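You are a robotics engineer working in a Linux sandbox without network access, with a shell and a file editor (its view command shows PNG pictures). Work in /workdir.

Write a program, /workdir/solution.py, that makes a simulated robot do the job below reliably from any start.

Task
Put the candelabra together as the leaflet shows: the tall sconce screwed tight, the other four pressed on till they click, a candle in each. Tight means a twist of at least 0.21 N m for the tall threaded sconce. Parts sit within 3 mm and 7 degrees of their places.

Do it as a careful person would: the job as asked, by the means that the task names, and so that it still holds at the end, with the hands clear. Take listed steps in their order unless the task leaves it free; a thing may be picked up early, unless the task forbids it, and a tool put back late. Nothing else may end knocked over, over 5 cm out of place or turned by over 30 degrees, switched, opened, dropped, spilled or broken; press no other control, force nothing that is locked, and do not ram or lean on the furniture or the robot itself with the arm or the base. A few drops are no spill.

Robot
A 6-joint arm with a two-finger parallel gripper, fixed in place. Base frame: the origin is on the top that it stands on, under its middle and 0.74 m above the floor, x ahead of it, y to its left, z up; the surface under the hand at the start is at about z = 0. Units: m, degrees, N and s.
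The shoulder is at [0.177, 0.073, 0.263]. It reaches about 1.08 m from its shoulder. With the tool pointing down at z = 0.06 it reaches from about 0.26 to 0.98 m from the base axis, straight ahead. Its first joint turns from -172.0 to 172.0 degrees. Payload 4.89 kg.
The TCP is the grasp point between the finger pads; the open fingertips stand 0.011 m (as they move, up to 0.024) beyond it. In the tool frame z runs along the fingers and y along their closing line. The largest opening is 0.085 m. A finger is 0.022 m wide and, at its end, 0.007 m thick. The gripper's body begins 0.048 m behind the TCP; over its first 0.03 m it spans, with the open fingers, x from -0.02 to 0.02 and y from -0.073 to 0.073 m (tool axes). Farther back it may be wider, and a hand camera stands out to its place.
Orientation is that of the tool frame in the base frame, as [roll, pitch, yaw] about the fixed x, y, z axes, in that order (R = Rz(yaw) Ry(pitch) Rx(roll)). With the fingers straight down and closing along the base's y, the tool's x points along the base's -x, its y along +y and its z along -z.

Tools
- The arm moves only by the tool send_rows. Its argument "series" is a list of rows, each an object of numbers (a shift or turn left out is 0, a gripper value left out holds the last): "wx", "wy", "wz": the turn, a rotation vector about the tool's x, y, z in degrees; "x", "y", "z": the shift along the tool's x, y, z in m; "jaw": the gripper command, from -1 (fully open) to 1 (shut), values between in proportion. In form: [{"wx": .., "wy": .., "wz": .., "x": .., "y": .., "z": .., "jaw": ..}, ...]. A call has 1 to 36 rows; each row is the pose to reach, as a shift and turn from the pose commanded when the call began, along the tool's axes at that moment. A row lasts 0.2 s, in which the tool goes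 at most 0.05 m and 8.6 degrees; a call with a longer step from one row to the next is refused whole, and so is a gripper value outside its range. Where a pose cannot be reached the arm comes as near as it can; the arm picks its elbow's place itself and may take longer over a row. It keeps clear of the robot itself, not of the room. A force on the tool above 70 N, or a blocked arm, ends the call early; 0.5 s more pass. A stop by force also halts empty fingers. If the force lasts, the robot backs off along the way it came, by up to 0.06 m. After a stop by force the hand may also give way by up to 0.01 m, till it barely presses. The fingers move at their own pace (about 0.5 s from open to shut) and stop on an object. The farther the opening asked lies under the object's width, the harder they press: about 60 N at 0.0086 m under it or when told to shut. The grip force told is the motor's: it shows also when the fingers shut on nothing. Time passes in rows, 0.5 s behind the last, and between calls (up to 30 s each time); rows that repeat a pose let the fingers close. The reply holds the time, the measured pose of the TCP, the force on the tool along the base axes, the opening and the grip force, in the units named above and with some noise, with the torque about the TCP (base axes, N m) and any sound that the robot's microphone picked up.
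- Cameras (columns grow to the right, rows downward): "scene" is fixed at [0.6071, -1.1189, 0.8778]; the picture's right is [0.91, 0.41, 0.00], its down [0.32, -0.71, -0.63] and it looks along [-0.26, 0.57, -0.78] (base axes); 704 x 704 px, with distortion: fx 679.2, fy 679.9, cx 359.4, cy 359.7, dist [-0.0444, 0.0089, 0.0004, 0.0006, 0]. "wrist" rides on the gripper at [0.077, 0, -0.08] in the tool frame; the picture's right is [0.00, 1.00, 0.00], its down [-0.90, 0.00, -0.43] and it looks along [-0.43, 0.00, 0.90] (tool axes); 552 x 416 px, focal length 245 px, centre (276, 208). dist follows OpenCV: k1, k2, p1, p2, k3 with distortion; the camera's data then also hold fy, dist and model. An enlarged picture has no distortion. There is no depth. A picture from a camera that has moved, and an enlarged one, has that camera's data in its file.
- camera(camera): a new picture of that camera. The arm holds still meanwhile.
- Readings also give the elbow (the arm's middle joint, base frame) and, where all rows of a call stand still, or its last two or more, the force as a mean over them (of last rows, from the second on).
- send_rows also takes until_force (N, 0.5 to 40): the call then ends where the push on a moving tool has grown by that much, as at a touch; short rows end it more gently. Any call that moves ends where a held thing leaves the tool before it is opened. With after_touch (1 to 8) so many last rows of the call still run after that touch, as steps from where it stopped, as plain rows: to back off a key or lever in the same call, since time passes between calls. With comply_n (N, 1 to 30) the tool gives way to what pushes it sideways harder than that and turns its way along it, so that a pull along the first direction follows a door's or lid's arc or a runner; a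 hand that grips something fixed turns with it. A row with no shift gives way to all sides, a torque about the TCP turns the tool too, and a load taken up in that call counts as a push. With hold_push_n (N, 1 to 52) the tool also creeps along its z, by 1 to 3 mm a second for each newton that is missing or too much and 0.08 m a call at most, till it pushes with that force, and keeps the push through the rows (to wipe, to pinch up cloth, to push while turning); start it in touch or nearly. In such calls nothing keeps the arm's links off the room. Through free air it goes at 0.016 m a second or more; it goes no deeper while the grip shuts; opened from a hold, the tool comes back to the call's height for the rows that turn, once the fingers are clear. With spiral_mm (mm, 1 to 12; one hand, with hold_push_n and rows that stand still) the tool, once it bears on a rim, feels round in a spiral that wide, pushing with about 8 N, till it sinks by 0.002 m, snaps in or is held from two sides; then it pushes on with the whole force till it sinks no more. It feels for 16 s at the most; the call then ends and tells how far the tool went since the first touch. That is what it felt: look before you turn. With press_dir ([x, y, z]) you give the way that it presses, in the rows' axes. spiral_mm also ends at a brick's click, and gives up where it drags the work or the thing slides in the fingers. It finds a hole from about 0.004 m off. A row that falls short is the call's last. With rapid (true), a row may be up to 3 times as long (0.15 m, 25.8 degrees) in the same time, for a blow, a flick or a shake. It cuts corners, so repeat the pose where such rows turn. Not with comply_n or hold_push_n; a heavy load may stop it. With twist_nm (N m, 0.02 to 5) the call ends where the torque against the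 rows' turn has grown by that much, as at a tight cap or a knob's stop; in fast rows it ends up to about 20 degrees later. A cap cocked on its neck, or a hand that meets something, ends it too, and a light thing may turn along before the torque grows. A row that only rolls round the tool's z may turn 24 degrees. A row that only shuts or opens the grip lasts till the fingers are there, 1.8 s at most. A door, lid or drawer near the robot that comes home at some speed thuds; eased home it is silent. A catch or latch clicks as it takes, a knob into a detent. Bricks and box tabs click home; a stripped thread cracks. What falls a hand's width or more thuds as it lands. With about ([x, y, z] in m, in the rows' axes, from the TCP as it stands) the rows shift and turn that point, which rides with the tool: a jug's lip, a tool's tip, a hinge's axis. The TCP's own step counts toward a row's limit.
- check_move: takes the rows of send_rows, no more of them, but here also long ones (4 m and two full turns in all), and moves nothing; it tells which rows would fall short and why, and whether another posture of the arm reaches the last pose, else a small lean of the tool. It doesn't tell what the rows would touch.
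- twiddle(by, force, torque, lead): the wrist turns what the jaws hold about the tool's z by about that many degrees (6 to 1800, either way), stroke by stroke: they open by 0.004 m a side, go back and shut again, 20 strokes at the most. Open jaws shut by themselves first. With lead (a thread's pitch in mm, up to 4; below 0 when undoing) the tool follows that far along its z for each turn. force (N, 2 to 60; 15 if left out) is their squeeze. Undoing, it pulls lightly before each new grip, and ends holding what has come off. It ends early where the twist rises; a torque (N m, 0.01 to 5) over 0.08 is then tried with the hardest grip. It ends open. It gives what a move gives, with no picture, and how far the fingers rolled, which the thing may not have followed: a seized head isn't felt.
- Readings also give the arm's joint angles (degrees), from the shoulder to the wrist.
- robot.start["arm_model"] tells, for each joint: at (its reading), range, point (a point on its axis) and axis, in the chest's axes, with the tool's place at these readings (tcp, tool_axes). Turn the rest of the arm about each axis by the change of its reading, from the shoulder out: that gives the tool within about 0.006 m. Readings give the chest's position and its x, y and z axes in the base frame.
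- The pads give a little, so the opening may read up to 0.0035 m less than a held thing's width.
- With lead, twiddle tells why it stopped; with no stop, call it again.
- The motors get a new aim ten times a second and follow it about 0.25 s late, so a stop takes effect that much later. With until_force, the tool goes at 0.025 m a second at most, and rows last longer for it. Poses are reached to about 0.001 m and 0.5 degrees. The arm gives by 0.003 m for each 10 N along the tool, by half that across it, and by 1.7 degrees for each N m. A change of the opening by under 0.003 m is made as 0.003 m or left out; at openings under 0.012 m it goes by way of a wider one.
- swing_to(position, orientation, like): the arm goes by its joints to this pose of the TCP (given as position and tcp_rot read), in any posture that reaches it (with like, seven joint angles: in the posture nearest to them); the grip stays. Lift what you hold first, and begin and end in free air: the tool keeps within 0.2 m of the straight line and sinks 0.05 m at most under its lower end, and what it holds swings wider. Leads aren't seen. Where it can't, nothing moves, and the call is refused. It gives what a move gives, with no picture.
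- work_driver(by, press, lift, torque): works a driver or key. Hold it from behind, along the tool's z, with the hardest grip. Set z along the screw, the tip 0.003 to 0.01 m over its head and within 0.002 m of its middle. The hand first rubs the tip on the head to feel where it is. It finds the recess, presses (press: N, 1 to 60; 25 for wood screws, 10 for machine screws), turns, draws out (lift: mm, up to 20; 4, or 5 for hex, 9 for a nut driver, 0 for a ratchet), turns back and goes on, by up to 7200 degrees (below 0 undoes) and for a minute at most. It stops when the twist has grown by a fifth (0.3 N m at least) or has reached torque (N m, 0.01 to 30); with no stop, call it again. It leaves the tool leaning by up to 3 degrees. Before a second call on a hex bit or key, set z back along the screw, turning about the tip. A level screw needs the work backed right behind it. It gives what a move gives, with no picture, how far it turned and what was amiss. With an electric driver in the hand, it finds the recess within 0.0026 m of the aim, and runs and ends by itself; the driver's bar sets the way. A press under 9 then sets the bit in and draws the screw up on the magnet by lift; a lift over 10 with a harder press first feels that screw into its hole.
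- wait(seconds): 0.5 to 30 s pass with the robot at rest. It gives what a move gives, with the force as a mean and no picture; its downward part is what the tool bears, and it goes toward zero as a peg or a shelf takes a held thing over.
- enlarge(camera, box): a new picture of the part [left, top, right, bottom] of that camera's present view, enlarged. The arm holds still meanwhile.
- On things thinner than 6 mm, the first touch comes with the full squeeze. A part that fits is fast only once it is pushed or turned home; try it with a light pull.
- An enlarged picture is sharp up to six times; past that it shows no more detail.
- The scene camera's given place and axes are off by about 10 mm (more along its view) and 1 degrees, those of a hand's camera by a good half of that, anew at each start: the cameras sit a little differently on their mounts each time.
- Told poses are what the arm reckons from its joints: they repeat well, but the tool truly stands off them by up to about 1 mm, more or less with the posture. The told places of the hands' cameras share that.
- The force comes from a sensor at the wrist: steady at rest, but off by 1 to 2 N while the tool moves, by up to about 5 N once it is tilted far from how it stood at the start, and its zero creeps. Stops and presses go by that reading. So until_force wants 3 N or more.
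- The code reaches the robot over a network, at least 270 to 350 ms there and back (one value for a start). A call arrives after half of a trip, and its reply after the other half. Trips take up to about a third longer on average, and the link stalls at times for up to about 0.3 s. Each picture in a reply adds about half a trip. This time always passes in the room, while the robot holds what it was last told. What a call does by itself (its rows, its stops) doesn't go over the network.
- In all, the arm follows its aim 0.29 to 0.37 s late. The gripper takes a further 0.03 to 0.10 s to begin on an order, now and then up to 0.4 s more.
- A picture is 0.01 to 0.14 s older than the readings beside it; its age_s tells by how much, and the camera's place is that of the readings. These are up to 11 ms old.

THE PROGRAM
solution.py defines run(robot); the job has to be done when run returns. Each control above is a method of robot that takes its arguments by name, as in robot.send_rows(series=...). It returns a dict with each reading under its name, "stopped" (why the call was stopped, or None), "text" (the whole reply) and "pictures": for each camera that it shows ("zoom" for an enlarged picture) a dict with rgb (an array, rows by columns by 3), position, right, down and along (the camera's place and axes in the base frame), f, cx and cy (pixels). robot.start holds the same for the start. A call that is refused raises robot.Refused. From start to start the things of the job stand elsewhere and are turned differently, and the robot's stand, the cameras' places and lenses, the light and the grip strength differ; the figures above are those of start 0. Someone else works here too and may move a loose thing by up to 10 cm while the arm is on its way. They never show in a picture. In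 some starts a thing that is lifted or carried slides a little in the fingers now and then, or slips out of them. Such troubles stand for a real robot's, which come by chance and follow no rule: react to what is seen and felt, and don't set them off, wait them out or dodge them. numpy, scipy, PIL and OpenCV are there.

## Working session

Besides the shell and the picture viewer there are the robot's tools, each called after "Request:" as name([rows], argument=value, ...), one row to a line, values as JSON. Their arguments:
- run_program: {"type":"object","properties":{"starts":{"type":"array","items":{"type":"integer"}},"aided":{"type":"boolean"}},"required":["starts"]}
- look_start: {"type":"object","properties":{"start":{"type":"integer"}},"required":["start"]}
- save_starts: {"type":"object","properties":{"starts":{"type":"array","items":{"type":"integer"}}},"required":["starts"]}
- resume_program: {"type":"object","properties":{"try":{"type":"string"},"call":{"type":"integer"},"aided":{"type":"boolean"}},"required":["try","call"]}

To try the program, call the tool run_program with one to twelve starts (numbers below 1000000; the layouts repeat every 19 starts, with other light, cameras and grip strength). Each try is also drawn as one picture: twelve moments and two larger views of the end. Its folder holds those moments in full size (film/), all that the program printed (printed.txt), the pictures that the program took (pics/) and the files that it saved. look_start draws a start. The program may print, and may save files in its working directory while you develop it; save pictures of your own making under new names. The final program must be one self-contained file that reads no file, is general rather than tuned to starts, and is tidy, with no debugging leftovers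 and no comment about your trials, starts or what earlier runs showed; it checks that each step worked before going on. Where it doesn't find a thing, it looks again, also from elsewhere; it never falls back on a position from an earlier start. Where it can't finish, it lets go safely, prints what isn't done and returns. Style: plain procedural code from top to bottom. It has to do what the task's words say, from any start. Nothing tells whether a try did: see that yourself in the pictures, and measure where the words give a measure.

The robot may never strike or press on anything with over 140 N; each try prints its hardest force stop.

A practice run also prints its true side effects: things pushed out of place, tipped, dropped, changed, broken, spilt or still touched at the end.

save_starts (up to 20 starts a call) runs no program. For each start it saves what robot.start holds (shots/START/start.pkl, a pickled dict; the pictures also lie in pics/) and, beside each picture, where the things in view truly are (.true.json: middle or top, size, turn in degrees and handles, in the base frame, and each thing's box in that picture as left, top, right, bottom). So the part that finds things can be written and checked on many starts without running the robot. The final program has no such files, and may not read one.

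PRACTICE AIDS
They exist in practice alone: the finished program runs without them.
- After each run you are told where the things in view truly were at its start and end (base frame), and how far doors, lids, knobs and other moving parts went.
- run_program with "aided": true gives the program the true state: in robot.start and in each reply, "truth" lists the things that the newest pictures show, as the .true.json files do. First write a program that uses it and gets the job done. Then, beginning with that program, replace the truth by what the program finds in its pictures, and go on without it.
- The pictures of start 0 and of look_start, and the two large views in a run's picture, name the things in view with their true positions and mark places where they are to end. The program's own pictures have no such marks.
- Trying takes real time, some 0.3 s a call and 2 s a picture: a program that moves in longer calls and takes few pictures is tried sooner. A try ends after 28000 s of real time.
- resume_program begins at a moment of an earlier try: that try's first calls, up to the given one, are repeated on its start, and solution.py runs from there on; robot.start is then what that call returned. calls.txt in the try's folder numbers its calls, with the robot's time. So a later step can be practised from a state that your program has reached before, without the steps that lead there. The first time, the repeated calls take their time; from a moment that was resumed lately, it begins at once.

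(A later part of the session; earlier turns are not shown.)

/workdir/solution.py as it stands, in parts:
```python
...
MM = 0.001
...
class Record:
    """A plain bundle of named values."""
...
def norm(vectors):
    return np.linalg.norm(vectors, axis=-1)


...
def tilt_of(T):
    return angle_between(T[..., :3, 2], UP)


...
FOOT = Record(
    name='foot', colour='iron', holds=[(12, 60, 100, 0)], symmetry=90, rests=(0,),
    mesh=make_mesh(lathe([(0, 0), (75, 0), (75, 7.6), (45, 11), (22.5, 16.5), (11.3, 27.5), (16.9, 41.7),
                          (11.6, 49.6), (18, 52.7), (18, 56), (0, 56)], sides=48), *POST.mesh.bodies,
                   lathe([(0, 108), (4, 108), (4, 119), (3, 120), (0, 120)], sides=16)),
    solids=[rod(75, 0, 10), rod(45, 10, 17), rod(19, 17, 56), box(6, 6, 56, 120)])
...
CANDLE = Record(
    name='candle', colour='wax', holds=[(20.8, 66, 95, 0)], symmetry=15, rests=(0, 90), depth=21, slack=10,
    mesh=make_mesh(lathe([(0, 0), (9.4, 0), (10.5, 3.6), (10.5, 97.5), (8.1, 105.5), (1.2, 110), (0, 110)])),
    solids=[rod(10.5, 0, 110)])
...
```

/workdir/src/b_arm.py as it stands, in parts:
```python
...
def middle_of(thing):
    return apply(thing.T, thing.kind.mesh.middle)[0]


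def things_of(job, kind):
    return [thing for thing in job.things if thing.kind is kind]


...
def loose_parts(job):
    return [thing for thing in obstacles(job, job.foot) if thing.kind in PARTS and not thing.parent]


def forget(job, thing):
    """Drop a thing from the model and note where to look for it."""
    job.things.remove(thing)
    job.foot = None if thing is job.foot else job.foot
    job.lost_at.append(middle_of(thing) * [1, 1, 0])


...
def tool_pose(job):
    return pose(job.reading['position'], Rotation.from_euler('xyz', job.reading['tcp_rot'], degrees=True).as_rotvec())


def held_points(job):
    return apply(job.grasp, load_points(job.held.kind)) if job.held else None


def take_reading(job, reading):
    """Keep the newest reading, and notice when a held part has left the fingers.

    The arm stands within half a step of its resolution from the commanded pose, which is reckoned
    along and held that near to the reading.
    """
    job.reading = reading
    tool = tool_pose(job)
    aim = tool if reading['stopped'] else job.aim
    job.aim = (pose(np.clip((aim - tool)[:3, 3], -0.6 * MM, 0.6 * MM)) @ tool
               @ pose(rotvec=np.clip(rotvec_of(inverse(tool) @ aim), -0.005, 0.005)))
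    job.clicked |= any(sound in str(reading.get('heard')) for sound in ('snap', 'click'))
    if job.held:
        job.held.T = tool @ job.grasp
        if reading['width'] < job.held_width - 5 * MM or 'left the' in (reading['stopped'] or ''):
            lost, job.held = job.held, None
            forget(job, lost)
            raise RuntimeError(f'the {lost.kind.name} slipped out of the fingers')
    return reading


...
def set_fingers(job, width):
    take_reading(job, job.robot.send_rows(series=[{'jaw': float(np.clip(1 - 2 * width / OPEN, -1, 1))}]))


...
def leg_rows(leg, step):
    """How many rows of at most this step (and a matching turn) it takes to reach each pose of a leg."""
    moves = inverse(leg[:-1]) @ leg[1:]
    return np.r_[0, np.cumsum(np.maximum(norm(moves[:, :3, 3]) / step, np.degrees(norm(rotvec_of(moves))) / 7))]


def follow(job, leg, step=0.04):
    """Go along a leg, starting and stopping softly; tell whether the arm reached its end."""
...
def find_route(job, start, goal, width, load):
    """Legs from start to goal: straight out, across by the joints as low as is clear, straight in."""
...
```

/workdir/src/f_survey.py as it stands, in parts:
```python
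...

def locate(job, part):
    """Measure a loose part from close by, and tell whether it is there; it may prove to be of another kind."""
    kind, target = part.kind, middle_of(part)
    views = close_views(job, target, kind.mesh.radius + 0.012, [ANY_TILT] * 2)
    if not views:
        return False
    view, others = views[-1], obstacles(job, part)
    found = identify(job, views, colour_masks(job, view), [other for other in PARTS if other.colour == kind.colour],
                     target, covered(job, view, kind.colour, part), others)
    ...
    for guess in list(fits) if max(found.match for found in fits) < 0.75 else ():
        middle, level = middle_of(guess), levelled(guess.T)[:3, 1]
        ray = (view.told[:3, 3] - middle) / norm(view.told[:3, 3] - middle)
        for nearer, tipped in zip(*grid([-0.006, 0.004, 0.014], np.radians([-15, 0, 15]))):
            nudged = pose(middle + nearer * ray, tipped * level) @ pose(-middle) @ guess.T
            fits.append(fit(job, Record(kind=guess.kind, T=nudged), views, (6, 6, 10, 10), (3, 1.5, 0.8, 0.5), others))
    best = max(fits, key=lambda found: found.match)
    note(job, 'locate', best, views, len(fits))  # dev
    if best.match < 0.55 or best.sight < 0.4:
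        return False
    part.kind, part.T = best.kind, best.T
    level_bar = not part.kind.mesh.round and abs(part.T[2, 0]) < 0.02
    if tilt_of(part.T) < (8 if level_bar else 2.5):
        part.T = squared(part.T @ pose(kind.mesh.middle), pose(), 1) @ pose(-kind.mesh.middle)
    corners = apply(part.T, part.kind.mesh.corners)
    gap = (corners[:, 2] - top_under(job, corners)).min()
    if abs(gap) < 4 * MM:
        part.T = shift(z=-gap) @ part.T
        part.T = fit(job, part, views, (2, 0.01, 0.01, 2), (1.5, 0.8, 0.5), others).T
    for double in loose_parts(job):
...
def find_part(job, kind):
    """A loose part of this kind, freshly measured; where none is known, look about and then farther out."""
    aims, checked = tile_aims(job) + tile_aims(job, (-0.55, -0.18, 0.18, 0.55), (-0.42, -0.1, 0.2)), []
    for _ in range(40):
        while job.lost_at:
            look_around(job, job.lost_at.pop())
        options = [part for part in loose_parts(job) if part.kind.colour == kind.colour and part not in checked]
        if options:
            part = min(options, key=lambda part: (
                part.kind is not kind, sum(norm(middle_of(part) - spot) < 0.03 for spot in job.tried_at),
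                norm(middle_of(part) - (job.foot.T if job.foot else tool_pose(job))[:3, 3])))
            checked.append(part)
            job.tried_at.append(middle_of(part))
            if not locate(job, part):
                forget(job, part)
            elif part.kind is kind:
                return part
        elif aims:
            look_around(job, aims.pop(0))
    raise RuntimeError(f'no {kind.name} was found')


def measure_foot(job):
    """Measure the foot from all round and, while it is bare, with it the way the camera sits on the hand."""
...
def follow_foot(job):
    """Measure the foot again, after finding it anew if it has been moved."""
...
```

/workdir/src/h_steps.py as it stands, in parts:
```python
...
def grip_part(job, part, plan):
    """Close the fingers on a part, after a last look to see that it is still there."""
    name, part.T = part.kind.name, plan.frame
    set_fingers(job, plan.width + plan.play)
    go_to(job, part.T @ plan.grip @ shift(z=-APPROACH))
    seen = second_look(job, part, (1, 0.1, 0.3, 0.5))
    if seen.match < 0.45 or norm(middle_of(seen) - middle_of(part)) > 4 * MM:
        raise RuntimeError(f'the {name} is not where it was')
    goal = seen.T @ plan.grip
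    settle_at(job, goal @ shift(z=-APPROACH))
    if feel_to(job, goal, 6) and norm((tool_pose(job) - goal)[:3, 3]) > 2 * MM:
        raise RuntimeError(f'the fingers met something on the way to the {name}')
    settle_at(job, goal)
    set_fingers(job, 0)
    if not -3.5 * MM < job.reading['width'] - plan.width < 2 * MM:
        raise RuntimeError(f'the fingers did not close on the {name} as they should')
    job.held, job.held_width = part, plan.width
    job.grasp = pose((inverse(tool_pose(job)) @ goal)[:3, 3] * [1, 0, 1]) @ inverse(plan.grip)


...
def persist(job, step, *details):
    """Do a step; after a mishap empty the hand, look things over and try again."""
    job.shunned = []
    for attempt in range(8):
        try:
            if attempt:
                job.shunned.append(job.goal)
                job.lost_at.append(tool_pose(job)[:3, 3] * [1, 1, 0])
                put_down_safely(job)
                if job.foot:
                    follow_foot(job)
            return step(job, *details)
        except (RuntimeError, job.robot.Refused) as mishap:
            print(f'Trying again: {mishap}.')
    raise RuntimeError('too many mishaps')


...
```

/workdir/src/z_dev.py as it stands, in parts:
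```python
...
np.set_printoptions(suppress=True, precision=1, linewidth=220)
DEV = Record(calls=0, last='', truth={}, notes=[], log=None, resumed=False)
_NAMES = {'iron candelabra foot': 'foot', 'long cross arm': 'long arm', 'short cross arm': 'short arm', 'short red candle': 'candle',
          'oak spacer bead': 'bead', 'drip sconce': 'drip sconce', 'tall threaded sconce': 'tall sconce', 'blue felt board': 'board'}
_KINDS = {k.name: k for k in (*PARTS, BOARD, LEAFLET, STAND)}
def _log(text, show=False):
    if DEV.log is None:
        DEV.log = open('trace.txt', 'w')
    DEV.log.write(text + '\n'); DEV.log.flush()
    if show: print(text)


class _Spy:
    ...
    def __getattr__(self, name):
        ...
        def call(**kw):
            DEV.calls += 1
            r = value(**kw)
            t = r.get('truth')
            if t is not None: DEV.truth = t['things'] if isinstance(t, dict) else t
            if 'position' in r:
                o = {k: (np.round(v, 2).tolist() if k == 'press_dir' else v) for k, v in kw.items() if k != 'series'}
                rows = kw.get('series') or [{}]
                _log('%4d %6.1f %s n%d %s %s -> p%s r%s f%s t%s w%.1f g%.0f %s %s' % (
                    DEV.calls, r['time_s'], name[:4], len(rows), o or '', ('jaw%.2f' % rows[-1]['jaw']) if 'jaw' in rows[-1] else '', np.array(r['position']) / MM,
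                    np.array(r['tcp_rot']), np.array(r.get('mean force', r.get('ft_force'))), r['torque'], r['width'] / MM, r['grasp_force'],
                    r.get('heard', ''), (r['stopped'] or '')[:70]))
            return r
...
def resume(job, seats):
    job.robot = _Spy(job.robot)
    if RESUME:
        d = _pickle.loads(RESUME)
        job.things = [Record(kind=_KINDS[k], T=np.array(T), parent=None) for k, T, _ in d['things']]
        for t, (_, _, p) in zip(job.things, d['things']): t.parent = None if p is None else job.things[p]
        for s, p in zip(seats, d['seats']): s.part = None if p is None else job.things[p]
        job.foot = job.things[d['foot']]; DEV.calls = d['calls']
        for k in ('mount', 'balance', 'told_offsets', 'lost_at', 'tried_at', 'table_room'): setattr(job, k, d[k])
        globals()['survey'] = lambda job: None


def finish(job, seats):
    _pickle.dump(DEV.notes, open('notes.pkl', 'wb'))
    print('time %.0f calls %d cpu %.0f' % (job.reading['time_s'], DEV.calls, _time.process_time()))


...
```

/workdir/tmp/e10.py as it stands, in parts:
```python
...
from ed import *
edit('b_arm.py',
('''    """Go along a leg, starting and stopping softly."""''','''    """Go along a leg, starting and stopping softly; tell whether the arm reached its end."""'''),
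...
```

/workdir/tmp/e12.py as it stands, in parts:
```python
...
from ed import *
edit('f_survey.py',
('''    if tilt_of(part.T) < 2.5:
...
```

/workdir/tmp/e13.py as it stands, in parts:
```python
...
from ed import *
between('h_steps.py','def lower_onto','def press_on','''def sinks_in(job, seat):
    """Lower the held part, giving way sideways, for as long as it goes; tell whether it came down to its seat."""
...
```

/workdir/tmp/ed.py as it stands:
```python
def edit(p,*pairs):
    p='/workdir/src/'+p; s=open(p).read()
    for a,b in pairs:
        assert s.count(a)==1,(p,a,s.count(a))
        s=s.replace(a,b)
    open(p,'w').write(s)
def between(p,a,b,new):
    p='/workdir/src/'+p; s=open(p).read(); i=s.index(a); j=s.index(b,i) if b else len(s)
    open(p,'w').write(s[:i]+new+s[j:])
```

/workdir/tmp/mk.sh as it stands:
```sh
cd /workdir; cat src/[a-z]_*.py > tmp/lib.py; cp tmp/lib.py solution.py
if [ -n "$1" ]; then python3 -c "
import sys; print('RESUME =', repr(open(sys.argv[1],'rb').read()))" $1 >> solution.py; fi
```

View /workdir/tmp/g.png

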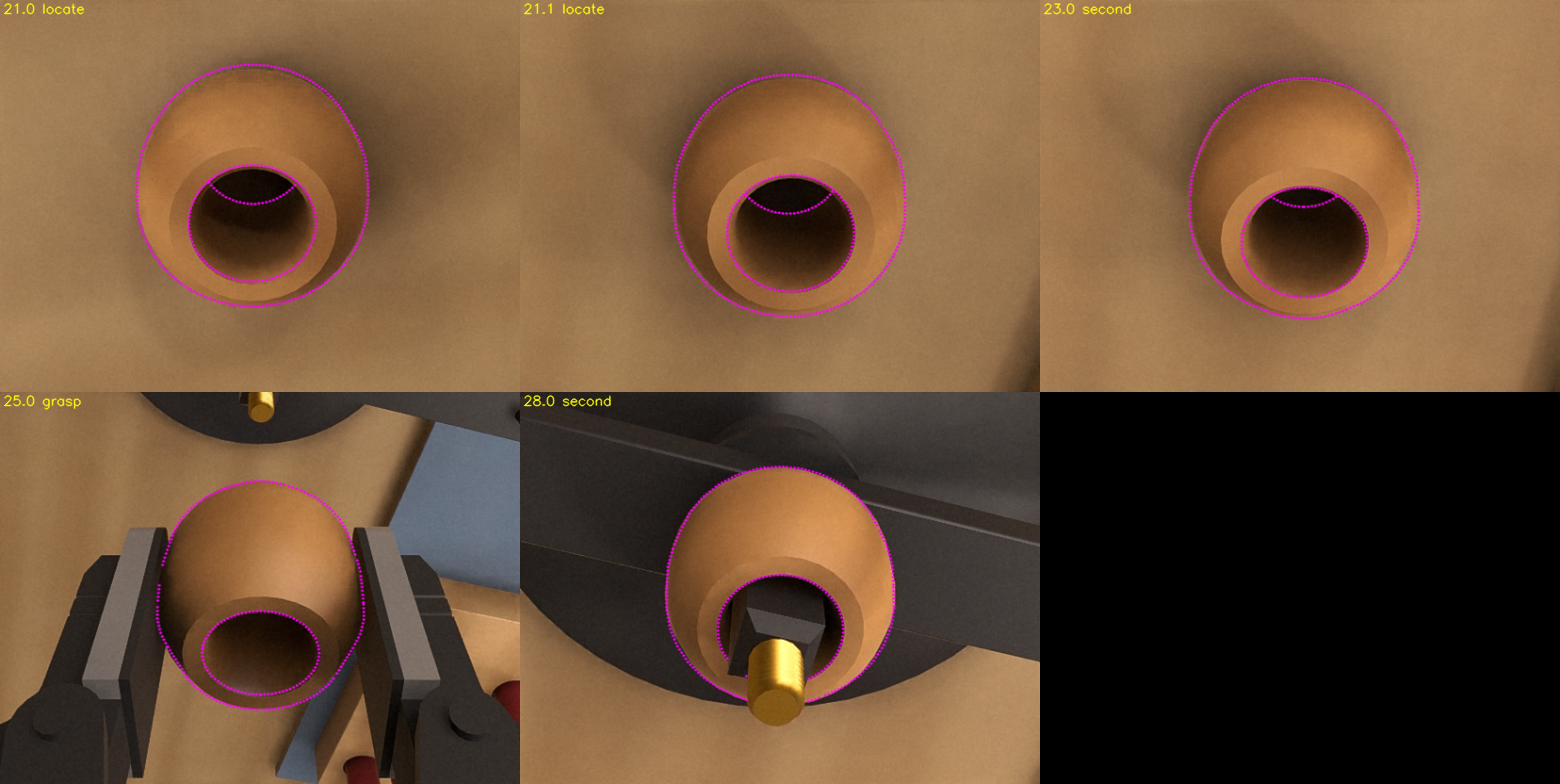

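```bash
cd /workdir && cat > tmp/e14.py <<'EOF'
import sys; sys.path.insert(0,'/workdir/tmp')
from ed import *
edit('f_survey.py',
('def locate(job, part):','def locate(job, part, least_match=0.45):'),
('''    if best.match < 0.55 or best.sight < 0.4:
        return False
    part.kind, part.T = best.kind, best.T
''','''    if best.match < least_match or best.sight < 0.4:
        return False
    part.kind, part.T, part.match = best.kind, best.T, best.match
'''),
('''            part = min(options, key=lambda part: (
                part.kind is not kind, sum(norm(middle_of(part) - spot) < 0.03 for spot in job.tried_at),
                norm(middle_of(part) - (job.foot.T if job.foot else tool_pose(job))[:3, 3])))
''','''            tries = {part: sum(norm(middle_of(part) - spot) < 0.03 for spot in job.tried_at) for part in options}
            centre = (job.foot.T if job.foot else tool_pose(job))[:3, 3]
            part = min(options, key=lambda part: (part.kind is not kind, tries[part], norm(middle_of(part) - centre)))
'''),
('''            if not locate(job, part):
''','''            if not locate(job, part, max(0.55 - 0.06 * tries[part], 0.42)):
'''))
edit('b_arm.py',
('''    job.foot = None if thing is job.foot else job.foot
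''',''),
('''            forget(job, lost)
''','''            if lost is not job.foot:
                forget(job, lost)
'''))
edit('h_steps.py',
('seen.match < 0.45 or','seen.match < 0.65 * part.match or'),
('''                if job.foot:
                    follow_foot(job)
''','''                if job.foot:
                    follow_foot(job)
                    if not any(thing.parent for thing in job.things):
                        stand_foot(job)
'''))
edit('z_dev.py',
('''            if t is not None: DEV.truth = t['things'] if isinstance(t, dict) else t
''','''            if t is not None:
                DEV.truth = t['things'] if isinstance(t, dict) else t
                DEV.seen += [u for u in DEV.truth if not any(v['name'] == u['name'] and norm(np.subtract(u['centre'], v['centre'])) < 0.01 for v in DEV.seen)]
'''),
("resumed=False)","resumed=False, seen=[], drops=[])"),
("job.things = [Record(kind=_KINDS[k], T=np.array(T), parent=None)","job.things = [Record(kind=_KINDS[k], T=np.array(T), parent=None, match=0.6)"))
EOF
python3 tmp/e14.py; cat >> src/z_dev.py <<'EOF'

SURVEY_ONLY = False
_stand_foot = stand_foot
def stand_foot(job):
    if not SURVEY_ONLY: return _stand_foot(job)
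    def compare(tag):
        left, out = loose_parts(job) + ([job.foot] if job.foot else []), []
        for t in DEV.seen:
            k = _NAMES.get(t['name'])
            if k in (None, 'board'): continue
            p = min(left, key=lambda p: norm(middle_of(p) - t['centre']), default=None)
            d = norm(middle_of(p) - t['centre']) if p else 9
            if d > 0.03: out.append('MISSING %s %s' % (k, t['centre'])); continue
            left.remove(p)
            tt = abs(tilt_of(p.T) - t['tilt']); tt = min(tt, abs(180 - tt)) if k == 'bead' else tt
            if p.kind.name != k or d > (0.012 if tag == 'survey' else 0.0028) or tt > (25 if tag == 'survey' else 3.5): out.append('%s as %s d%.0f tilt %.0f/%d' % (k, p.kind.name, d / MM, tilt_of(p.T), t['tilt']))
        print(tag, out, 'EXTRA' if left else '', [(p.kind.name, (middle_of(p) / MM).round().tolist()) for p in left])
    compare('survey')
    job.foot = find_part(job, FOOT); ok = measure_foot(job); ms = ['foot %.2f %s' % (job.foot.match, ok)]
    todo = [p for p in loose_parts(job) if p.kind is not CANDLE] + things_of(job, CANDLE)[:1]
    for p in todo:
        if p in job.things: ms.append('%s %s' % (p.kind.name[:5], '%.2f' % p.match if locate(job, p) else 'FAIL'))
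    print(ms, 'bal', job.balance.round(2).tolist(), 'grip?'); job.things = [t for t in job.things if t.kind is not CANDLE or t in todo]
    DEV.seen = [t for t in DEV.seen if 'candle' not in t['name'] or norm(middle_of(todo[-1]) - t['centre']) < 0.03]
    compare('locate')
    finish(job, [])
    raise SystemExit_()
class SystemExit_(Exception): pass
_run2 = run
def run(robot):
    try: _run2(robot)
    except SystemExit_: pass

DROPS = []
_travel = travel
def travel(job, goal):
    if job.held and job.held.kind.name in DROPS and job.dice.uniform() < 0.7:
        legs = find_route(job, job.aim, goal, job.reading['width'], held_points(job))
        if legs:
            DROPS.remove(job.held.kind.name)
            k = int(np.argmax([leg_rows(leg, 0.04)[-1] for leg in legs]))
            for leg in legs[:k]: follow(job, leg)
            follow(job, legs[k][:max(2, int(len(legs[k]) * job.dice.uniform(0.1, 1)))])
            lost, job.held = job.held, None
            _log('## DROP %s at %s' % (lost.kind.name, middle_of(lost) / MM))
            set_fingers(job, job.held_width + 0.012); set_fingers(job, 0); job.held = lost
            take_reading(job, job.reading)
    return _travel(job, goal)
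EOF
sh tmp/mk.sh; echo "SURVEY_ONLY = True" >> solution.py
```

```text
(no output)
```

Request:
run_program(starts=[19,20,21,22,23,24,25,26,27,28,29,30], aided=true)

```text
start 19: the program ran to its end; ended at 220 s after 82 calls; force stops 0; side effects: none; picture: runs/031_start19/film.png
truly, at the start (base frame, m): iron candelabra foot middle [0.365, -0.601, 0.069], turned 89.0 degrees; long cross arm middle [0.186, -0.827, 0.018], turned 105.0 degrees; short red candle middle [0.38, -0.335, 0.068], turned 90.0 degrees; short red candle middle [0.38, -0.275, 0.068], turned 90.0 degrees; short cross arm middle [0.22, -0.315, 0.018], turned 90.0 degrees; short red candle middle [0.38, -0.215, 0.068], turned 90.0 degrees; short red candle middle [0.315, -0.305, 0.068], turned 90.0 degrees; oak spacer bead middle [0.3, -0.75, 0.025], turned 90.0 degrees; short red candle middle [0.315, -0.245, 0.068], turned 90.0 degrees; drip sconce middle [0.305, -0.835, 0.026], turned 90.0 degrees; drip sconce middle [0.412, -0.857, 0.026], turned 12.0 degrees; drip sconce middle [0.38, -0.795, 0.026], turned 90.0 degrees; drip sconce middle [0.53, -0.757, 0.017], turned 161.0 degrees; tall threaded sconce middle [0.482, -0.486, 0.015], turned 151.0 degrees; candelabra leaflet middle [0.02, -0.634, 0.133], turned 91.0 degrees; blue felt board middle [0.295, -0.55, 0.018], turned 90.0 degrees
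truly, at the end (base frame, m): iron candelabra foot middle [0.365, -0.601, 0.069], turned 89.0 degrees; long cross arm middle [0.186, -0.827, 0.018], turned 105.0 degrees; short red candle middle [0.38, -0.335, 0.068], turned 90.0 degrees; short red candle middle [0.38, -0.275, 0.068], turned 90.0 degrees; short cross arm middle [0.22, -0.315, 0.018], turned 90.0 degrees; short red candle middle [0.38, -0.215, 0.068], turned 90.0 degrees; short red candle middle [0.315, -0.305, 0.068], turned 90.0 degrees; oak spacer bead middle [0.3, -0.75, 0.025], turned 90.0 degrees; short red candle middle [0.315, -0.245, 0.068], turned 90.0 degrees; drip sconce middle [0.305, -0.835, 0.026], turned 90.0 degrees; drip sconce middle [0.412, -0.857, 0.026], turned 12.0 degrees; drip sconce middle [0.38, -0.795, 0.026], turned 90.0 degrees; drip sconce middle [0.53, -0.757, 0.017], turned 161.0 degrees; tall threaded sconce middle [0.482, -0.486, 0.015], turned 151.0 degrees; blue felt board middle [0.295, -0.55, 0.018], turned 90.0 degrees
survey ['drip sconce as drip sconce d2 tilt 179/0', 'drip sconce as drip sconce d3 tilt 180/0', 'drip sconce as drip sconce d2 tilt 177/0', 'drip sconce as drip sconce d3 tilt 179/0']  []
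['foot 0.68 True', 'drip  0.83', 'drip  0.86', 'drip  0.85', 'bead 0.76', 'short 0.76', 'drip  0.79', 'tall  0.81', 'long  0.72', 'candl 0.91'] bal [0.92, 0.93, 0.93] grip?
locate []  []
time 219 calls 82 cpu 34

start 20: the program ran to its end; ended at 292 s after 113 calls; force stops 0; side effects: none; picture: runs/031_start20/film.png
truly, at the start (base frame, m): iron candelabra foot middle [0.433, -0.553, 0.068], turned 102.0 degrees; long cross arm middle [0.196, -0.853, 0.018], turned -108.0 degrees; short red candle middle [0.38, -0.335, 0.068], turned 90.0 degrees; short red candle middle [0.38, -0.275, 0.068], turned 90.0 degrees; short cross arm middle [0.2, -0.303, 0.018], turned -4.0 degrees; short red candle middle [0.38, -0.215, 0.068], turned 90.0 degrees; short red candle middle [0.315, -0.305, 0.068], turned 90.0 degrees; oak spacer bead middle [0.3, -0.75, 0.025], turned 90.0 degrees; short red candle middle [0.315, -0.245, 0.068], turned 90.0 degrees; drip sconce middle [0.309, -0.893, 0.026], turned 24.0 degrees; drip sconce middle [0.531, -0.773, 0.017], turned -59.0 degrees; drip sconce middle [0.443, -0.781, 0.017], turned 7.0 degrees; drip sconce middle [0.373, -0.743, 0.026], turned 124.0 degrees; tall threaded sconce middle [0.283, -0.657, 0.024], turned 109.0 degrees; candelabra leaflet middle [0.023, -0.619, 0.133], turned 88.0 degrees
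truly, at the end (base frame, m): iron candelabra foot middle [0.433, -0.553, 0.068], turned 102.0 degrees; long cross arm middle [0.196, -0.853, 0.018], turned -108.0 degrees; short red candle middle [0.38, -0.335, 0.068], turned 90.0 degrees; short red candle middle [0.38, -0.275, 0.068], turned 90.0 degrees; short cross arm middle [0.2, -0.303, 0.018], turned -4.0 degrees; short red candle middle [0.38, -0.215, 0.068], turned 90.0 degrees; short red candle middle [0.315, -0.305, 0.068], turned 90.0 degrees; oak spacer bead middle [0.3, -0.75, 0.025], turned 90.0 degrees; short red candle middle [0.315, -0.245, 0.068], turned 90.0 degrees; drip sconce middle [0.309, -0.893, 0.026], turned 24.0 degrees; drip sconce middle [0.531, -0.773, 0.017], turned -59.0 degrees; drip sconce middle [0.443, -0.781, 0.017], turned 7.0 degrees; drip sconce middle [0.373, -0.743, 0.026], turned 124.0 degrees; tall threaded sconce middle [0.283, -0.657, 0.024], turned 109.0 degrees; blue felt board middle [0.295, -0.55, 0.018], turned 90.0 degrees
survey ['drip sconce as drip sconce d4 tilt 180/0', 'drip sconce as drip sconce d4 tilt 176/0']  []
['foot 0.42 True', 'long  0.79', 'drip  0.82', 'drip  0.81', 'drip  0.84', 'bead 0.80', 'tall  0.85', 'short 0.68', 'drip  0.83', 'candl 0.90'] bal [1.15, 1.11, 1.06] grip?
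locate []  []
time 291 calls 113 cpu 49

start 21: the program ran to its end; ended at 239 s after 90 calls; force stops 0; side effects: none; picture: runs/031_start21/film.png
truly, at the start (base frame, m): iron candelabra foot middle [0.615, 0.163, 0.069], turned 45.0 degrees; long cross arm middle [0.36, 0.088, 0.018], turned -131.0 degrees; short red candle middle [0.81, 0.272, 0.068], turned 45.0 degrees; short red candle middle [0.852, 0.315, 0.068], turned 45.0 degrees; short cross arm middle [0.711, 0.4, 0.018], turned 45.0 degrees; short red candle middle [0.894, 0.357, 0.068], turned 45.0 degrees; short red candle middle [0.785, 0.339, 0.068], turned 45.0 degrees; oak spacer bead middle [0.515, 0.081, 0.025], turned -66.0 degrees; short red candle middle [0.827, 0.382, 0.068], turned 45.0 degrees; drip sconce middle [0.437, 0.006, 0.026], turned 41.0 degrees; drip sconce middle [0.45, -0.132, 0.026], turned 150.0 degrees; drip sconce middle [0.533, -0.085, 0.017], turned 130.0 degrees; drip sconce middle [0.541, 0.004, 0.026], turned 45.0 degrees; tall threaded sconce middle [0.813, 0.093, 0.015], turned 135.0 degrees; candelabra leaflet middle [0.429, 0.381, 0.133], turned 46.0 degrees; blue felt board middle [0.598, 0.18, 0.018], turned 45.0 degrees
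truly, at the end (base frame, m): iron candelabra foot middle [0.615, 0.163, 0.069], turned 45.0 degrees; long cross arm middle [0.36, 0.088, 0.018], turned -131.0 degrees; short red candle middle [0.81, 0.272, 0.068], turned 45.0 degrees; short red candle middle [0.852, 0.315, 0.068], turned 45.0 degrees; short cross arm middle [0.711, 0.4, 0.018], turned 45.0 degrees; short red candle middle [0.894, 0.357, 0.068], turned 45.0 degrees; short red candle middle [0.785, 0.339, 0.068], turned 45.0 degrees; oak spacer bead middle [0.515, 0.081, 0.025], turned -66.0 degrees; short red candle middle [0.827, 0.382, 0.068], turned 45.0 degrees; drip sconce middle [0.437, 0.006, 0.026], turned 41.0 degrees; drip sconce middle [0.45, -0.132, 0.026], turned 150.0 degrees; drip sconce middle [0.533, -0.085, 0.017], turned 130.0 degrees; drip sconce middle [0.541, 0.004, 0.026], turned 45.0 degrees; tall threaded sconce middle [0.813, 0.093, 0.015], turned 135.0 degrees; blue felt board middle [0.598, 0.18, 0.018], turned 45.0 degrees; candelabra leaflet middle [0.429, 0.381, 0.133], turned 46.0 degrees
survey []  []
['foot 0.53 True', 'drip  0.85', 'drip  0.83', 'drip  0.81', 'drip  0.81', 'bead 0.79', 'tall  0.79', 'long  0.74', 'short 0.83', 'candl 0.90'] bal [1.04, 1.02, 1.0] grip?
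locate []  []
time 239 calls 90 cpu 35

start 22: the program ran to its end; ended at 214 s after 83 calls; force stops 0; side effects: none; picture: runs/031_start22/film.png
truly, at the start (base frame, m): iron candelabra foot middle [0.422, -0.492, 0.065], turned -15.0 degrees; long cross arm middle [0.151, -0.809, 0.018], turned 91.0 degrees; short red candle middle [0.325, -0.349, 0.068], turned 90.0 degrees; short red candle middle [0.325, -0.289, 0.068], turned 90.0 degrees; short cross arm middle [0.165, -0.329, 0.018], turned 90.0 degrees; short red candle middle [0.325, -0.229, 0.068], turned 90.0 degrees; short red candle middle [0.26, -0.319, 0.068], turned 90.0 degrees; oak spacer bead middle [0.269, -0.579, 0.025], turned -109.0 degrees; short red candle middle [0.26, -0.259, 0.068], turned 90.0 degrees; drip sconce middle [0.252, -0.849, 0.026], turned 90.0 degrees; drip sconce middle [0.327, -0.889, 0.026], turned 90.0 degrees; drip sconce middle [0.461, -0.776, 0.017], turned 149.0 degrees; drip sconce middle [0.336, -0.687, 0.026], turned 14.0 degrees; tall threaded sconce middle [0.424, -0.372, 0.015], turned 168.0 degrees; candelabra leaflet middle [-0.029, -0.508, 0.133], turned 92.0 degrees; blue felt board middle [0.241, -0.564, 0.018], turned 90.0 degrees
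truly, at the end (base frame, m): iron candelabra foot middle [0.422, -0.492, 0.065], turned -15.0 degrees; long cross arm middle [0.151, -0.809, 0.018], turned 91.0 degrees; short red candle middle [0.325, -0.349, 0.068], turned 90.0 degrees; short red candle middle [0.325, -0.289, 0.068], turned 90.0 degrees; short cross arm middle [0.165, -0.329, 0.018], turned 90.0 degrees; short red candle middle [0.325, -0.229, 0.068], turned 90.0 degrees; short red candle middle [0.26, -0.319, 0.068], turned 90.0 degrees; oak spacer bead middle [0.269, -0.579, 0.025], turned -109.0 degrees; short red candle middle [0.26, -0.259, 0.068], turned 90.0 degrees; drip sconce middle [0.252, -0.849, 0.026], turned 90.0 degrees; drip sconce middle [0.327, -0.889, 0.026], turned 90.0 degrees; drip sconce middle [0.461, -0.776, 0.017], turned 149.0 degrees; drip sconce middle [0.336, -0.687, 0.026], turned 14.0 degrees; tall threaded sconce middle [0.424, -0.372, 0.015], turned 168.0 degrees; blue felt board middle [0.241, -0.564, 0.018], turned 90.0 degrees; candelabra leaflet middle [-0.029, -0.508, 0.133], turned 92.0 degrees
survey ['drip sconce as drip sconce d2 tilt 175/0']  []
['foot 0.67 True', 'long  0.78', 'drip  0.86', 'drip  0.85', 'drip  0.84', 'drip  0.86', 'bead 0.81', 'short 0.81', 'tall  0.83', 'candl 0.94'] bal [1.03, 1.02, 1.0] grip?
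locate []  []
time 214 calls 83 cpu 37

start 23: the program ran to its end; ended at 220 s after 78 calls; force stops 0; side effects: none; picture: runs/031_start23/film.png
truly, at the start (base frame, m): iron candelabra foot middle [0.306, -0.462, 0.069], turned -99.0 degrees; long cross arm middle [0.215, -0.72, 0.018], turned 90.0 degrees; short red candle middle [0.38, -0.285, 0.068], turned 90.0 degrees; short red candle middle [0.38, -0.225, 0.068], turned 90.0 degrees; short cross arm middle [0.22, -0.265, 0.018], turned 90.0 degrees; short red candle middle [0.38, -0.165, 0.068], turned 90.0 degrees; short red candle middle [0.315, -0.255, 0.068], turned 90.0 degrees; oak spacer bead middle [0.502, -0.715, 0.016], turned 154.0 degrees; short red candle middle [0.315, -0.195, 0.068], turned 90.0 degrees; drip sconce middle [0.301, -0.816, 0.026], turned 99.0 degrees; drip sconce middle [0.401, -0.826, 0.026], turned -140.0 degrees; drip sconce middle [0.38, -0.745, 0.026], turned 90.0 degrees; drip sconce middle [0.363, -0.595, 0.026], turned -59.0 degrees; tall threaded sconce middle [0.474, -0.379, 0.015], turned 8.0 degrees; blue felt board middle [0.295, -0.5, 0.018], turned 90.0 degrees; candelabra leaflet middle [0.017, -0.494, 0.133], turned 88.0 degrees
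truly, at the end (base frame, m): iron candelabra foot middle [0.306, -0.462, 0.069], turned -99.0 degrees; long cross arm middle [0.215, -0.72, 0.018], turned 90.0 degrees; short red candle middle [0.38, -0.285, 0.068], turned 90.0 degrees; short red candle middle [0.38, -0.225, 0.068], turned 90.0 degrees; short cross arm middle [0.22, -0.265, 0.018], turned 90.0 degrees; short red candle middle [0.38, -0.165, 0.068], turned 90.0 degrees; short red candle middle [0.315, -0.255, 0.068], turned 90.0 degrees; oak spacer bead middle [0.502, -0.715, 0.016], turned 154.0 degrees; short red candle middle [0.315, -0.195, 0.068], turned 90.0 degrees; drip sconce middle [0.301, -0.816, 0.026], turned 99.0 degrees; drip sconce middle [0.401, -0.826, 0.026], turned -140.0 degrees; drip sconce middle [0.38, -0.745, 0.026], turned 90.0 degrees; drip sconce middle [0.363, -0.595, 0.026], turned -59.0 degrees; tall threaded sconce middle [0.474, -0.379, 0.015], turned 8.0 degrees; blue felt board middle [0.295, -0.5, 0.018], turned 90.0 degrees; candelabra leaflet middle [0.017, -0.494, 0.133], turned 88.0 degrees
survey []  []
['foot 0.70 True', 'drip  0.88', 'drip  0.87', 'drip  0.86', 'drip  0.85', 'bead 0.67', 'short 0.86', 'tall  0.78', 'long  0.80', 'candl 0.94'] bal [1.16, 1.08, 1.02] grip?
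locate []  []
time 219 calls 78 cpu 41

start 24: the program ran to its end; ended at 206 s after 81 calls; force stops 0; side effects: none; picture: runs/031_start24/film.png
truly, at the start (base frame, m): iron candelabra foot middle [0.248, -0.582, 0.069], turned -18.0 degrees; long cross arm middle [0.087, -0.78, 0.018], turned 106.0 degrees; short red candle middle [0.28, -0.335, 0.068], turned 90.0 degrees; short red candle middle [0.28, -0.275, 0.068], turned 90.0 degrees; short cross arm middle [0.12, -0.315, 0.018], turned 90.0 degrees; short red candle middle [0.28, -0.215, 0.068], turned 90.0 degrees; short red candle middle [0.215, -0.305, 0.068], turned 90.0 degrees; oak spacer bead middle [0.2, -0.75, 0.025], turned 90.0 degrees; short red candle middle [0.215, -0.245, 0.068], turned 90.0 degrees; drip sconce middle [0.204, -0.858, 0.026], turned 161.0 degrees; drip sconce middle [0.369, -0.875, 0.017], turned 1.0 degrees; drip sconce middle [0.278, -0.811, 0.026], turned 90.0 degrees; drip sconce middle [0.289, -0.731, 0.026], turned 117.0 degrees; tall threaded sconce middle [0.34, -0.388, 0.018], turned -2.0 degrees
truly, at the end (base frame, m): iron candelabra foot middle [0.248, -0.582, 0.069], turned -18.0 degrees; long cross arm middle [0.087, -0.78, 0.018], turned 106.0 degrees; short red candle middle [0.28, -0.335, 0.068], turned 90.0 degrees; short red candle middle [0.28, -0.275, 0.068], turned 90.0 degrees; short cross arm middle [0.12, -0.315, 0.018], turned 90.0 degrees; short red candle middle [0.28, -0.215, 0.068], turned 90.0 degrees; short red candle middle [0.215, -0.305, 0.068], turned 90.0 degrees; oak spacer bead middle [0.2, -0.75, 0.025], turned 90.0 degrees; short red candle middle [0.215, -0.245, 0.068], turned 90.0 degrees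; drip sconce middle [0.204, -0.858, 0.026], turned 161.0 degrees; drip sconce middle [0.369, -0.875, 0.017], turned 1.0 degrees; drip sconce middle [0.278, -0.811, 0.026], turned 90.0 degrees; drip sconce middle [0.289, -0.731, 0.026], turned 117.0 degrees; tall threaded sconce middle [0.34, -0.388, 0.018], turned -2.0 degrees; blue felt board middle [0.195, -0.55, 0.018], turned 90.0 degrees; candelabra leaflet middle [-0.085, -0.483, 0.133], turned 92.0 degrees
survey []  []
['foot 0.72 True', 'long  0.78', 'drip  0.89', 'drip  0.86', 'drip  0.88', 'bead 0.82', 'drip  0.85', 'short 0.83', 'tall  0.87', 'candl 0.94'] bal [0.98, 0.96, 0.94] grip?
locate []  []
time 205 calls 81 cpu 28

start 25: the program ran to its end; ended at 238 s after 90 calls; force stops 0; side effects: none; picture: runs/031_start25/film.png
truly, at the start (base frame, m): iron candelabra foot middle [0.376, -0.522, 0.069], turned -71.0 degrees; long cross arm middle [0.215, -0.77, 0.018], turned 90.0 degrees; short red candle middle [0.38, -0.335, 0.068], turned 90.0 degrees; short red candle middle [0.38, -0.275, 0.068], turned 90.0 degrees; short cross arm middle [0.22, -0.315, 0.018], turned 90.0 degrees; short red candle middle [0.38, -0.215, 0.068], turned 90.0 degrees; short red candle middle [0.315, -0.305, 0.068], turned 90.0 degrees; oak spacer bead middle [0.3, -0.75, 0.025], turned 90.0 degrees; short red candle middle [0.315, -0.245, 0.068], turned 90.0 degrees; drip sconce middle [0.32, -0.88, 0.026], turned -129.0 degrees; drip sconce middle [0.488, -0.883, 0.017], turned 38.0 degrees; drip sconce middle [0.38, -0.795, 0.026], turned 90.0 degrees; drip sconce middle [0.431, -0.667, 0.017], turned 151.0 degrees; tall threaded sconce middle [0.231, -0.182, 0.024], turned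 83.0 degrees
truly, at the end (base frame, m): iron candelabra foot middle [0.376, -0.522, 0.069], turned -71.0 degrees; long cross arm middle [0.215, -0.77, 0.018], turned 90.0 degrees; short red candle middle [0.38, -0.335, 0.068], turned 90.0 degrees; short red candle middle [0.38, -0.275, 0.068], turned 90.0 degrees; short cross arm middle [0.22, -0.315, 0.018], turned 90.0 degrees; short red candle middle [0.38, -0.215, 0.068], turned 90.0 degrees; short red candle middle [0.315, -0.305, 0.068], turned 90.0 degrees; oak spacer bead middle [0.3, -0.75, 0.025], turned 90.0 degrees; short red candle middle [0.315, -0.245, 0.068], turned 90.0 degrees; drip sconce middle [0.32, -0.88, 0.026], turned -129.0 degrees; drip sconce middle [0.488, -0.883, 0.017], turned 38.0 degrees; drip sconce middle [0.38, -0.795, 0.026], turned 90.0 degrees; drip sconce middle [0.431, -0.667, 0.017], turned 151.0 degrees; tall threaded sconce middle [0.231, -0.182, 0.024], turned 83.0 degrees; blue felt board middle [0.295, -0.55, 0.018], turned 90.0 degrees; candelabra leaflet middle [0.037, -0.507, 0.133], turned 95.0 degrees
survey []  []
['foot 0.60 True', 'drip  0.87', 'drip  0.86', 'drip  0.86', 'bead 0.79', 'drip  0.85', 'short 0.84', 'tall  0.87', 'long  0.80', 'candl 0.92'] bal [1.06, 0.98, 0.93] grip?
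locate []  []
time 238 calls 90 cpu 39

start 26: the simulator could not run this start; take another

start 27: the program ran to its end; ended at 216 s after 82 calls; force stops 0; side effects: none; picture: runs/031_start27/film.png
truly, at the start (base frame, m): iron candelabra foot middle [0.313, -0.535, 0.069], turned 7.0 degrees; long cross arm middle [0.191, -0.782, 0.018], turned -102.0 degrees; short red candle middle [0.38, -0.335, 0.068], turned 90.0 degrees; short red candle middle [0.38, -0.275, 0.068], turned 90.0 degrees; short cross arm middle [0.22, -0.315, 0.018], turned 90.0 degrees; short red candle middle [0.38, -0.215, 0.068], turned 90.0 degrees; short red candle middle [0.315, -0.305, 0.068], turned 90.0 degrees; oak spacer bead middle [0.312, -0.693, 0.025], turned -58.0 degrees; short red candle middle [0.315, -0.245, 0.068], turned 90.0 degrees; drip sconce middle [0.31, -0.872, 0.026], turned 114.0 degrees; drip sconce middle [0.311, -0.794, 0.026], turned -142.0 degrees; drip sconce middle [0.562, -0.805, 0.017], turned -48.0 degrees; drip sconce middle [0.389, -0.678, 0.026], turned 90.0 degrees; tall threaded sconce middle [0.411, -0.378, 0.024], turned 172.0 degrees; candelabra leaflet middle [0.02, -0.603, 0.133], turned 91.0 degrees
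truly, at the end (base frame, m): iron candelabra foot middle [0.313, -0.535, 0.069], turned 7.0 degrees; long cross arm middle [0.191, -0.782, 0.018], turned -102.0 degrees; short red candle middle [0.38, -0.335, 0.068], turned 90.0 degrees; short red candle middle [0.38, -0.275, 0.068], turned 90.0 degrees; short cross arm middle [0.22, -0.315, 0.018], turned 90.0 degrees; short red candle middle [0.38, -0.215, 0.068], turned 90.0 degrees; short red candle middle [0.315, -0.305, 0.068], turned 90.0 degrees; oak spacer bead middle [0.312, -0.693, 0.025], turned -58.0 degrees; short red candle middle [0.315, -0.245, 0.068], turned 90.0 degrees; drip sconce middle [0.31, -0.872, 0.026], turned 114.0 degrees; drip sconce middle [0.311, -0.794, 0.026], turned -142.0 degrees; drip sconce middle [0.562, -0.805, 0.017], turned -48.0 degrees; drip sconce middle [0.389, -0.678, 0.026], turned 90.0 degrees; tall threaded sconce middle [0.411, -0.378, 0.024], turned 172.0 degrees; blue felt board middle [0.295, -0.55, 0.018], turned 90.0 degrees; candelabra leaflet middle [0.02, -0.603, 0.133], turned 91.0 degrees
survey []  []
['foot 0.74 True', 'long  0.71', 'drip  0.87', 'drip  0.85', 'bead 0.83', 'short 0.80', 'tall  0.82', 'drip  0.86', 'drip  0.86', 'candl 0.91'] bal [0.98, 0.96, 0.91] grip?
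locate []  []
time 215 calls 82 cpu 38

start 28: the program ran to its end; ended at 219 s after 83 calls; force stops 0; side effects: none; picture: runs/031_start28/film.png
truly, at the start (base frame, m): iron candelabra foot middle [0.393, -0.571, 0.069], turned -115.0 degrees; long cross arm middle [0.215, -0.77, 0.018], turned 90.0 degrees; short red candle middle [0.38, -0.335, 0.068], turned 90.0 degrees; short red candle middle [0.38, -0.275, 0.068], turned 90.0 degrees; short cross arm middle [0.22, -0.315, 0.018], turned 90.0 degrees; short red candle middle [0.38, -0.215, 0.068], turned 90.0 degrees; short red candle middle [0.315, -0.305, 0.068], turned 90.0 degrees; oak spacer bead middle [0.327, -0.729, 0.025], turned 11.0 degrees; short red candle middle [0.315, -0.245, 0.068], turned 90.0 degrees; drip sconce middle [0.305, -0.835, 0.026], turned 90.0 degrees; drip sconce middle [0.435, -0.865, 0.017], turned 141.0 degrees; drip sconce middle [0.38, -0.795, 0.026], turned 90.0 degrees; drip sconce middle [0.451, -0.748, 0.017], turned 119.0 degrees; tall threaded sconce middle [0.237, -0.182, 0.024], turned 42.0 degrees; blue felt board middle [0.295, -0.55, 0.018], turned 90.0 degrees; candelabra leaflet middle [0.013, -0.56, 0.133], turned 90.0 degrees
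truly, at the end (base frame, m): iron candelabra foot middle [0.393, -0.571, 0.069], turned -115.0 degrees; long cross arm middle [0.215, -0.77, 0.018], turned 90.0 degrees; short red candle middle [0.38, -0.335, 0.068], turned 90.0 degrees; short red candle middle [0.38, -0.275, 0.068], turned 90.0 degrees; short cross arm middle [0.22, -0.315, 0.018], turned 90.0 degrees; short red candle middle [0.38, -0.215, 0.068], turned 90.0 degrees; short red candle middle [0.315, -0.305, 0.068], turned 90.0 degrees; oak spacer bead middle [0.327, -0.729, 0.025], turned 11.0 degrees; short red candle middle [0.315, -0.245, 0.068], turned 90.0 degrees; drip sconce middle [0.305, -0.835, 0.026], turned 90.0 degrees; drip sconce middle [0.435, -0.865, 0.017], turned 141.0 degrees; drip sconce middle [0.38, -0.795, 0.026], turned 90.0 degrees; drip sconce middle [0.451, -0.748, 0.017], turned 119.0 degrees; tall threaded sconce middle [0.237, -0.182, 0.024], turned 42.0 degrees; blue felt board middle [0.295, -0.55, 0.018], turned 90.0 degrees; candelabra leaflet middle [0.013, -0.56, 0.133], turned 90.0 degrees
survey ['drip sconce as drip sconce d4 tilt 178/0']  []
['foot 0.58 True', 'drip  0.86', 'drip  0.86', 'drip  0.85', 'bead 0.78', 'short 0.85', 'tall  0.85', 'drip  0.85', 'long  0.88', 'candl 0.93'] bal [0.91, 0.9, 0.9] grip?
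locate []  []
time 218 calls 83 cpu 35

start 29: the program ran to its end; ended at 225 s after 87 calls; force stops 0; side effects: none; picture: runs/031_start29/film.png
truly, at the start (base frame, m): iron candelabra foot middle [0.336, -0.53, 0.069], turned 108.0 degrees; long cross arm middle [0.215, -0.77, 0.018], turned 90.0 degrees; short red candle middle [0.38, -0.335, 0.068], turned 90.0 degrees; short red candle middle [0.38, -0.275, 0.068], turned 90.0 degrees; short cross arm middle [0.22, -0.315, 0.018], turned 90.0 degrees; short red candle middle [0.38, -0.215, 0.068], turned 90.0 degrees; short red candle middle [0.315, -0.305, 0.068], turned 90.0 degrees; oak spacer bead middle [0.317, -0.695, 0.025], turned -161.0 degrees; short red candle middle [0.315, -0.245, 0.068], turned 90.0 degrees; drip sconce middle [0.308, -0.812, 0.026], turned 9.0 degrees; drip sconce middle [0.502, -0.898, 0.017], turned -120.0 degrees; drip sconce middle [0.433, -0.826, 0.017], turned 177.0 degrees; drip sconce middle [0.414, -0.708, 0.026], turned 67.0 degrees; tall threaded sconce middle [0.372, -0.391, 0.024], turned -121.0 degrees; blue felt board middle [0.295, -0.55, 0.018], turned 90.0 degrees
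truly, at the end (base frame, m): iron candelabra foot middle [0.336, -0.53, 0.069], turned 108.0 degrees; long cross arm middle [0.215, -0.77, 0.018], turned 90.0 degrees; short red candle middle [0.38, -0.335, 0.068], turned 90.0 degrees; short red candle middle [0.38, -0.275, 0.068], turned 90.0 degrees; short cross arm middle [0.22, -0.315, 0.018], turned 90.0 degrees; short red candle middle [0.38, -0.215, 0.068], turned 90.0 degrees; short red candle middle [0.315, -0.305, 0.068], turned 90.0 degrees; oak spacer bead middle [0.317, -0.695, 0.025], turned -161.0 degrees; short red candle middle [0.315, -0.245, 0.068], turned 90.0 degrees; drip sconce middle [0.308, -0.812, 0.026], turned 9.0 degrees; drip sconce middle [0.568, -0.874, 0.017], turned -118.0 degrees; drip sconce middle [0.433, -0.826, 0.017], turned 177.0 degrees; drip sconce middle [0.414, -0.708, 0.026], turned 67.0 degrees; tall threaded sconce middle [0.372, -0.391, 0.024], turned -121.0 degrees; blue felt board middle [0.295, -0.55, 0.018], turned 90.0 degrees; candelabra leaflet middle [0.016, -0.542, 0.133], turned 91.0 degrees
survey []  []
['foot 0.51 True', 'drip  0.84', 'drip  0.89', 'drip  0.85', 'bead 0.81', 'short 0.85', 'tall  0.87', 'drip  FAIL', 'long  0.80', 'candl 0.93'] bal [1.01, 1.04, 1.03] grip?
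locate ['MISSING drip sconce [0.568, -0.874, 0.017]']  []
time 224 calls 87 cpu 33

start 30: the program ran to its end; ended at 210 s after 79 calls; force stops 0; side effects: none; picture: runs/031_start30/film.png
truly, at the start (base frame, m): iron candelabra foot middle [0.301, -0.537, 0.069], turned 0.0 degrees; long cross arm middle [0.104, -0.851, 0.018], turned -113.0 degrees; short red candle middle [0.28, -0.335, 0.068], turned 90.0 degrees; short red candle middle [0.28, -0.275, 0.068], turned 90.0 degrees; short cross arm middle [0.12, -0.315, 0.018], turned 90.0 degrees; short red candle middle [0.28, -0.215, 0.068], turned 90.0 degrees; short red candle middle [0.215, -0.305, 0.068], turned 90.0 degrees; oak spacer bead middle [0.2, -0.75, 0.025], turned 90.0 degrees; short red candle middle [0.215, -0.245, 0.068], turned 90.0 degrees; drip sconce middle [0.205, -0.835, 0.026], turned 90.0 degrees; drip sconce middle [0.301, -0.868, 0.026], turned 126.0 degrees; drip sconce middle [0.345, -0.78, 0.017], turned 129.0 degrees; drip sconce middle [0.196, -0.691, 0.026], turned 89.0 degrees; tall threaded sconce middle [0.18, -0.635, 0.024], turned -41.0 degrees; blue felt board middle [0.195, -0.55, 0.018], turned 90.0 degrees
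truly, at the end (base frame, m): iron candelabra foot middle [0.301, -0.537, 0.069], turned 0.0 degrees; long cross arm middle [0.104, -0.851, 0.018], turned -113.0 degrees; short red candle middle [0.28, -0.335, 0.068], turned 90.0 degrees; short red candle middle [0.28, -0.275, 0.068], turned 90.0 degrees; short cross arm middle [0.12, -0.315, 0.018], turned 90.0 degrees; short red candle middle [0.28, -0.215, 0.068], turned 90.0 degrees; short red candle middle [0.215, -0.305, 0.068], turned 90.0 degrees; oak spacer bead middle [0.2, -0.75, 0.025], turned 90.0 degrees; short red candle middle [0.215, -0.245, 0.068], turned 90.0 degrees; drip sconce middle [0.205, -0.835, 0.026], turned 90.0 degrees; drip sconce middle [0.301, -0.868, 0.026], turned 126.0 degrees; drip sconce middle [0.345, -0.78, 0.017], turned 129.0 degrees; drip sconce middle [0.196, -0.691, 0.026], turned 89.0 degrees; tall threaded sconce middle [0.18, -0.635, 0.024], turned -41.0 degrees; blue felt board middle [0.195, -0.55, 0.018], turned 90.0 degrees; candelabra leaflet middle [-0.081, -0.49, 0.133], turned 92.0 degrees
survey ['drip sconce as drip sconce d3 tilt 180/0', 'drip sconce as drip sconce d3 tilt 179/0']  []
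['foot 0.61 True', 'long  0.67', 'drip  0.81', 'drip  0.85', 'bead 0.81', 'drip  0.84', 'tall  0.83', 'short 0.75', 'drip  0.79', 'candl 0.90'] bal [1.04, 1.04, 1.02] grip?
locate []  []
time 209 calls 79 cpu 31
```

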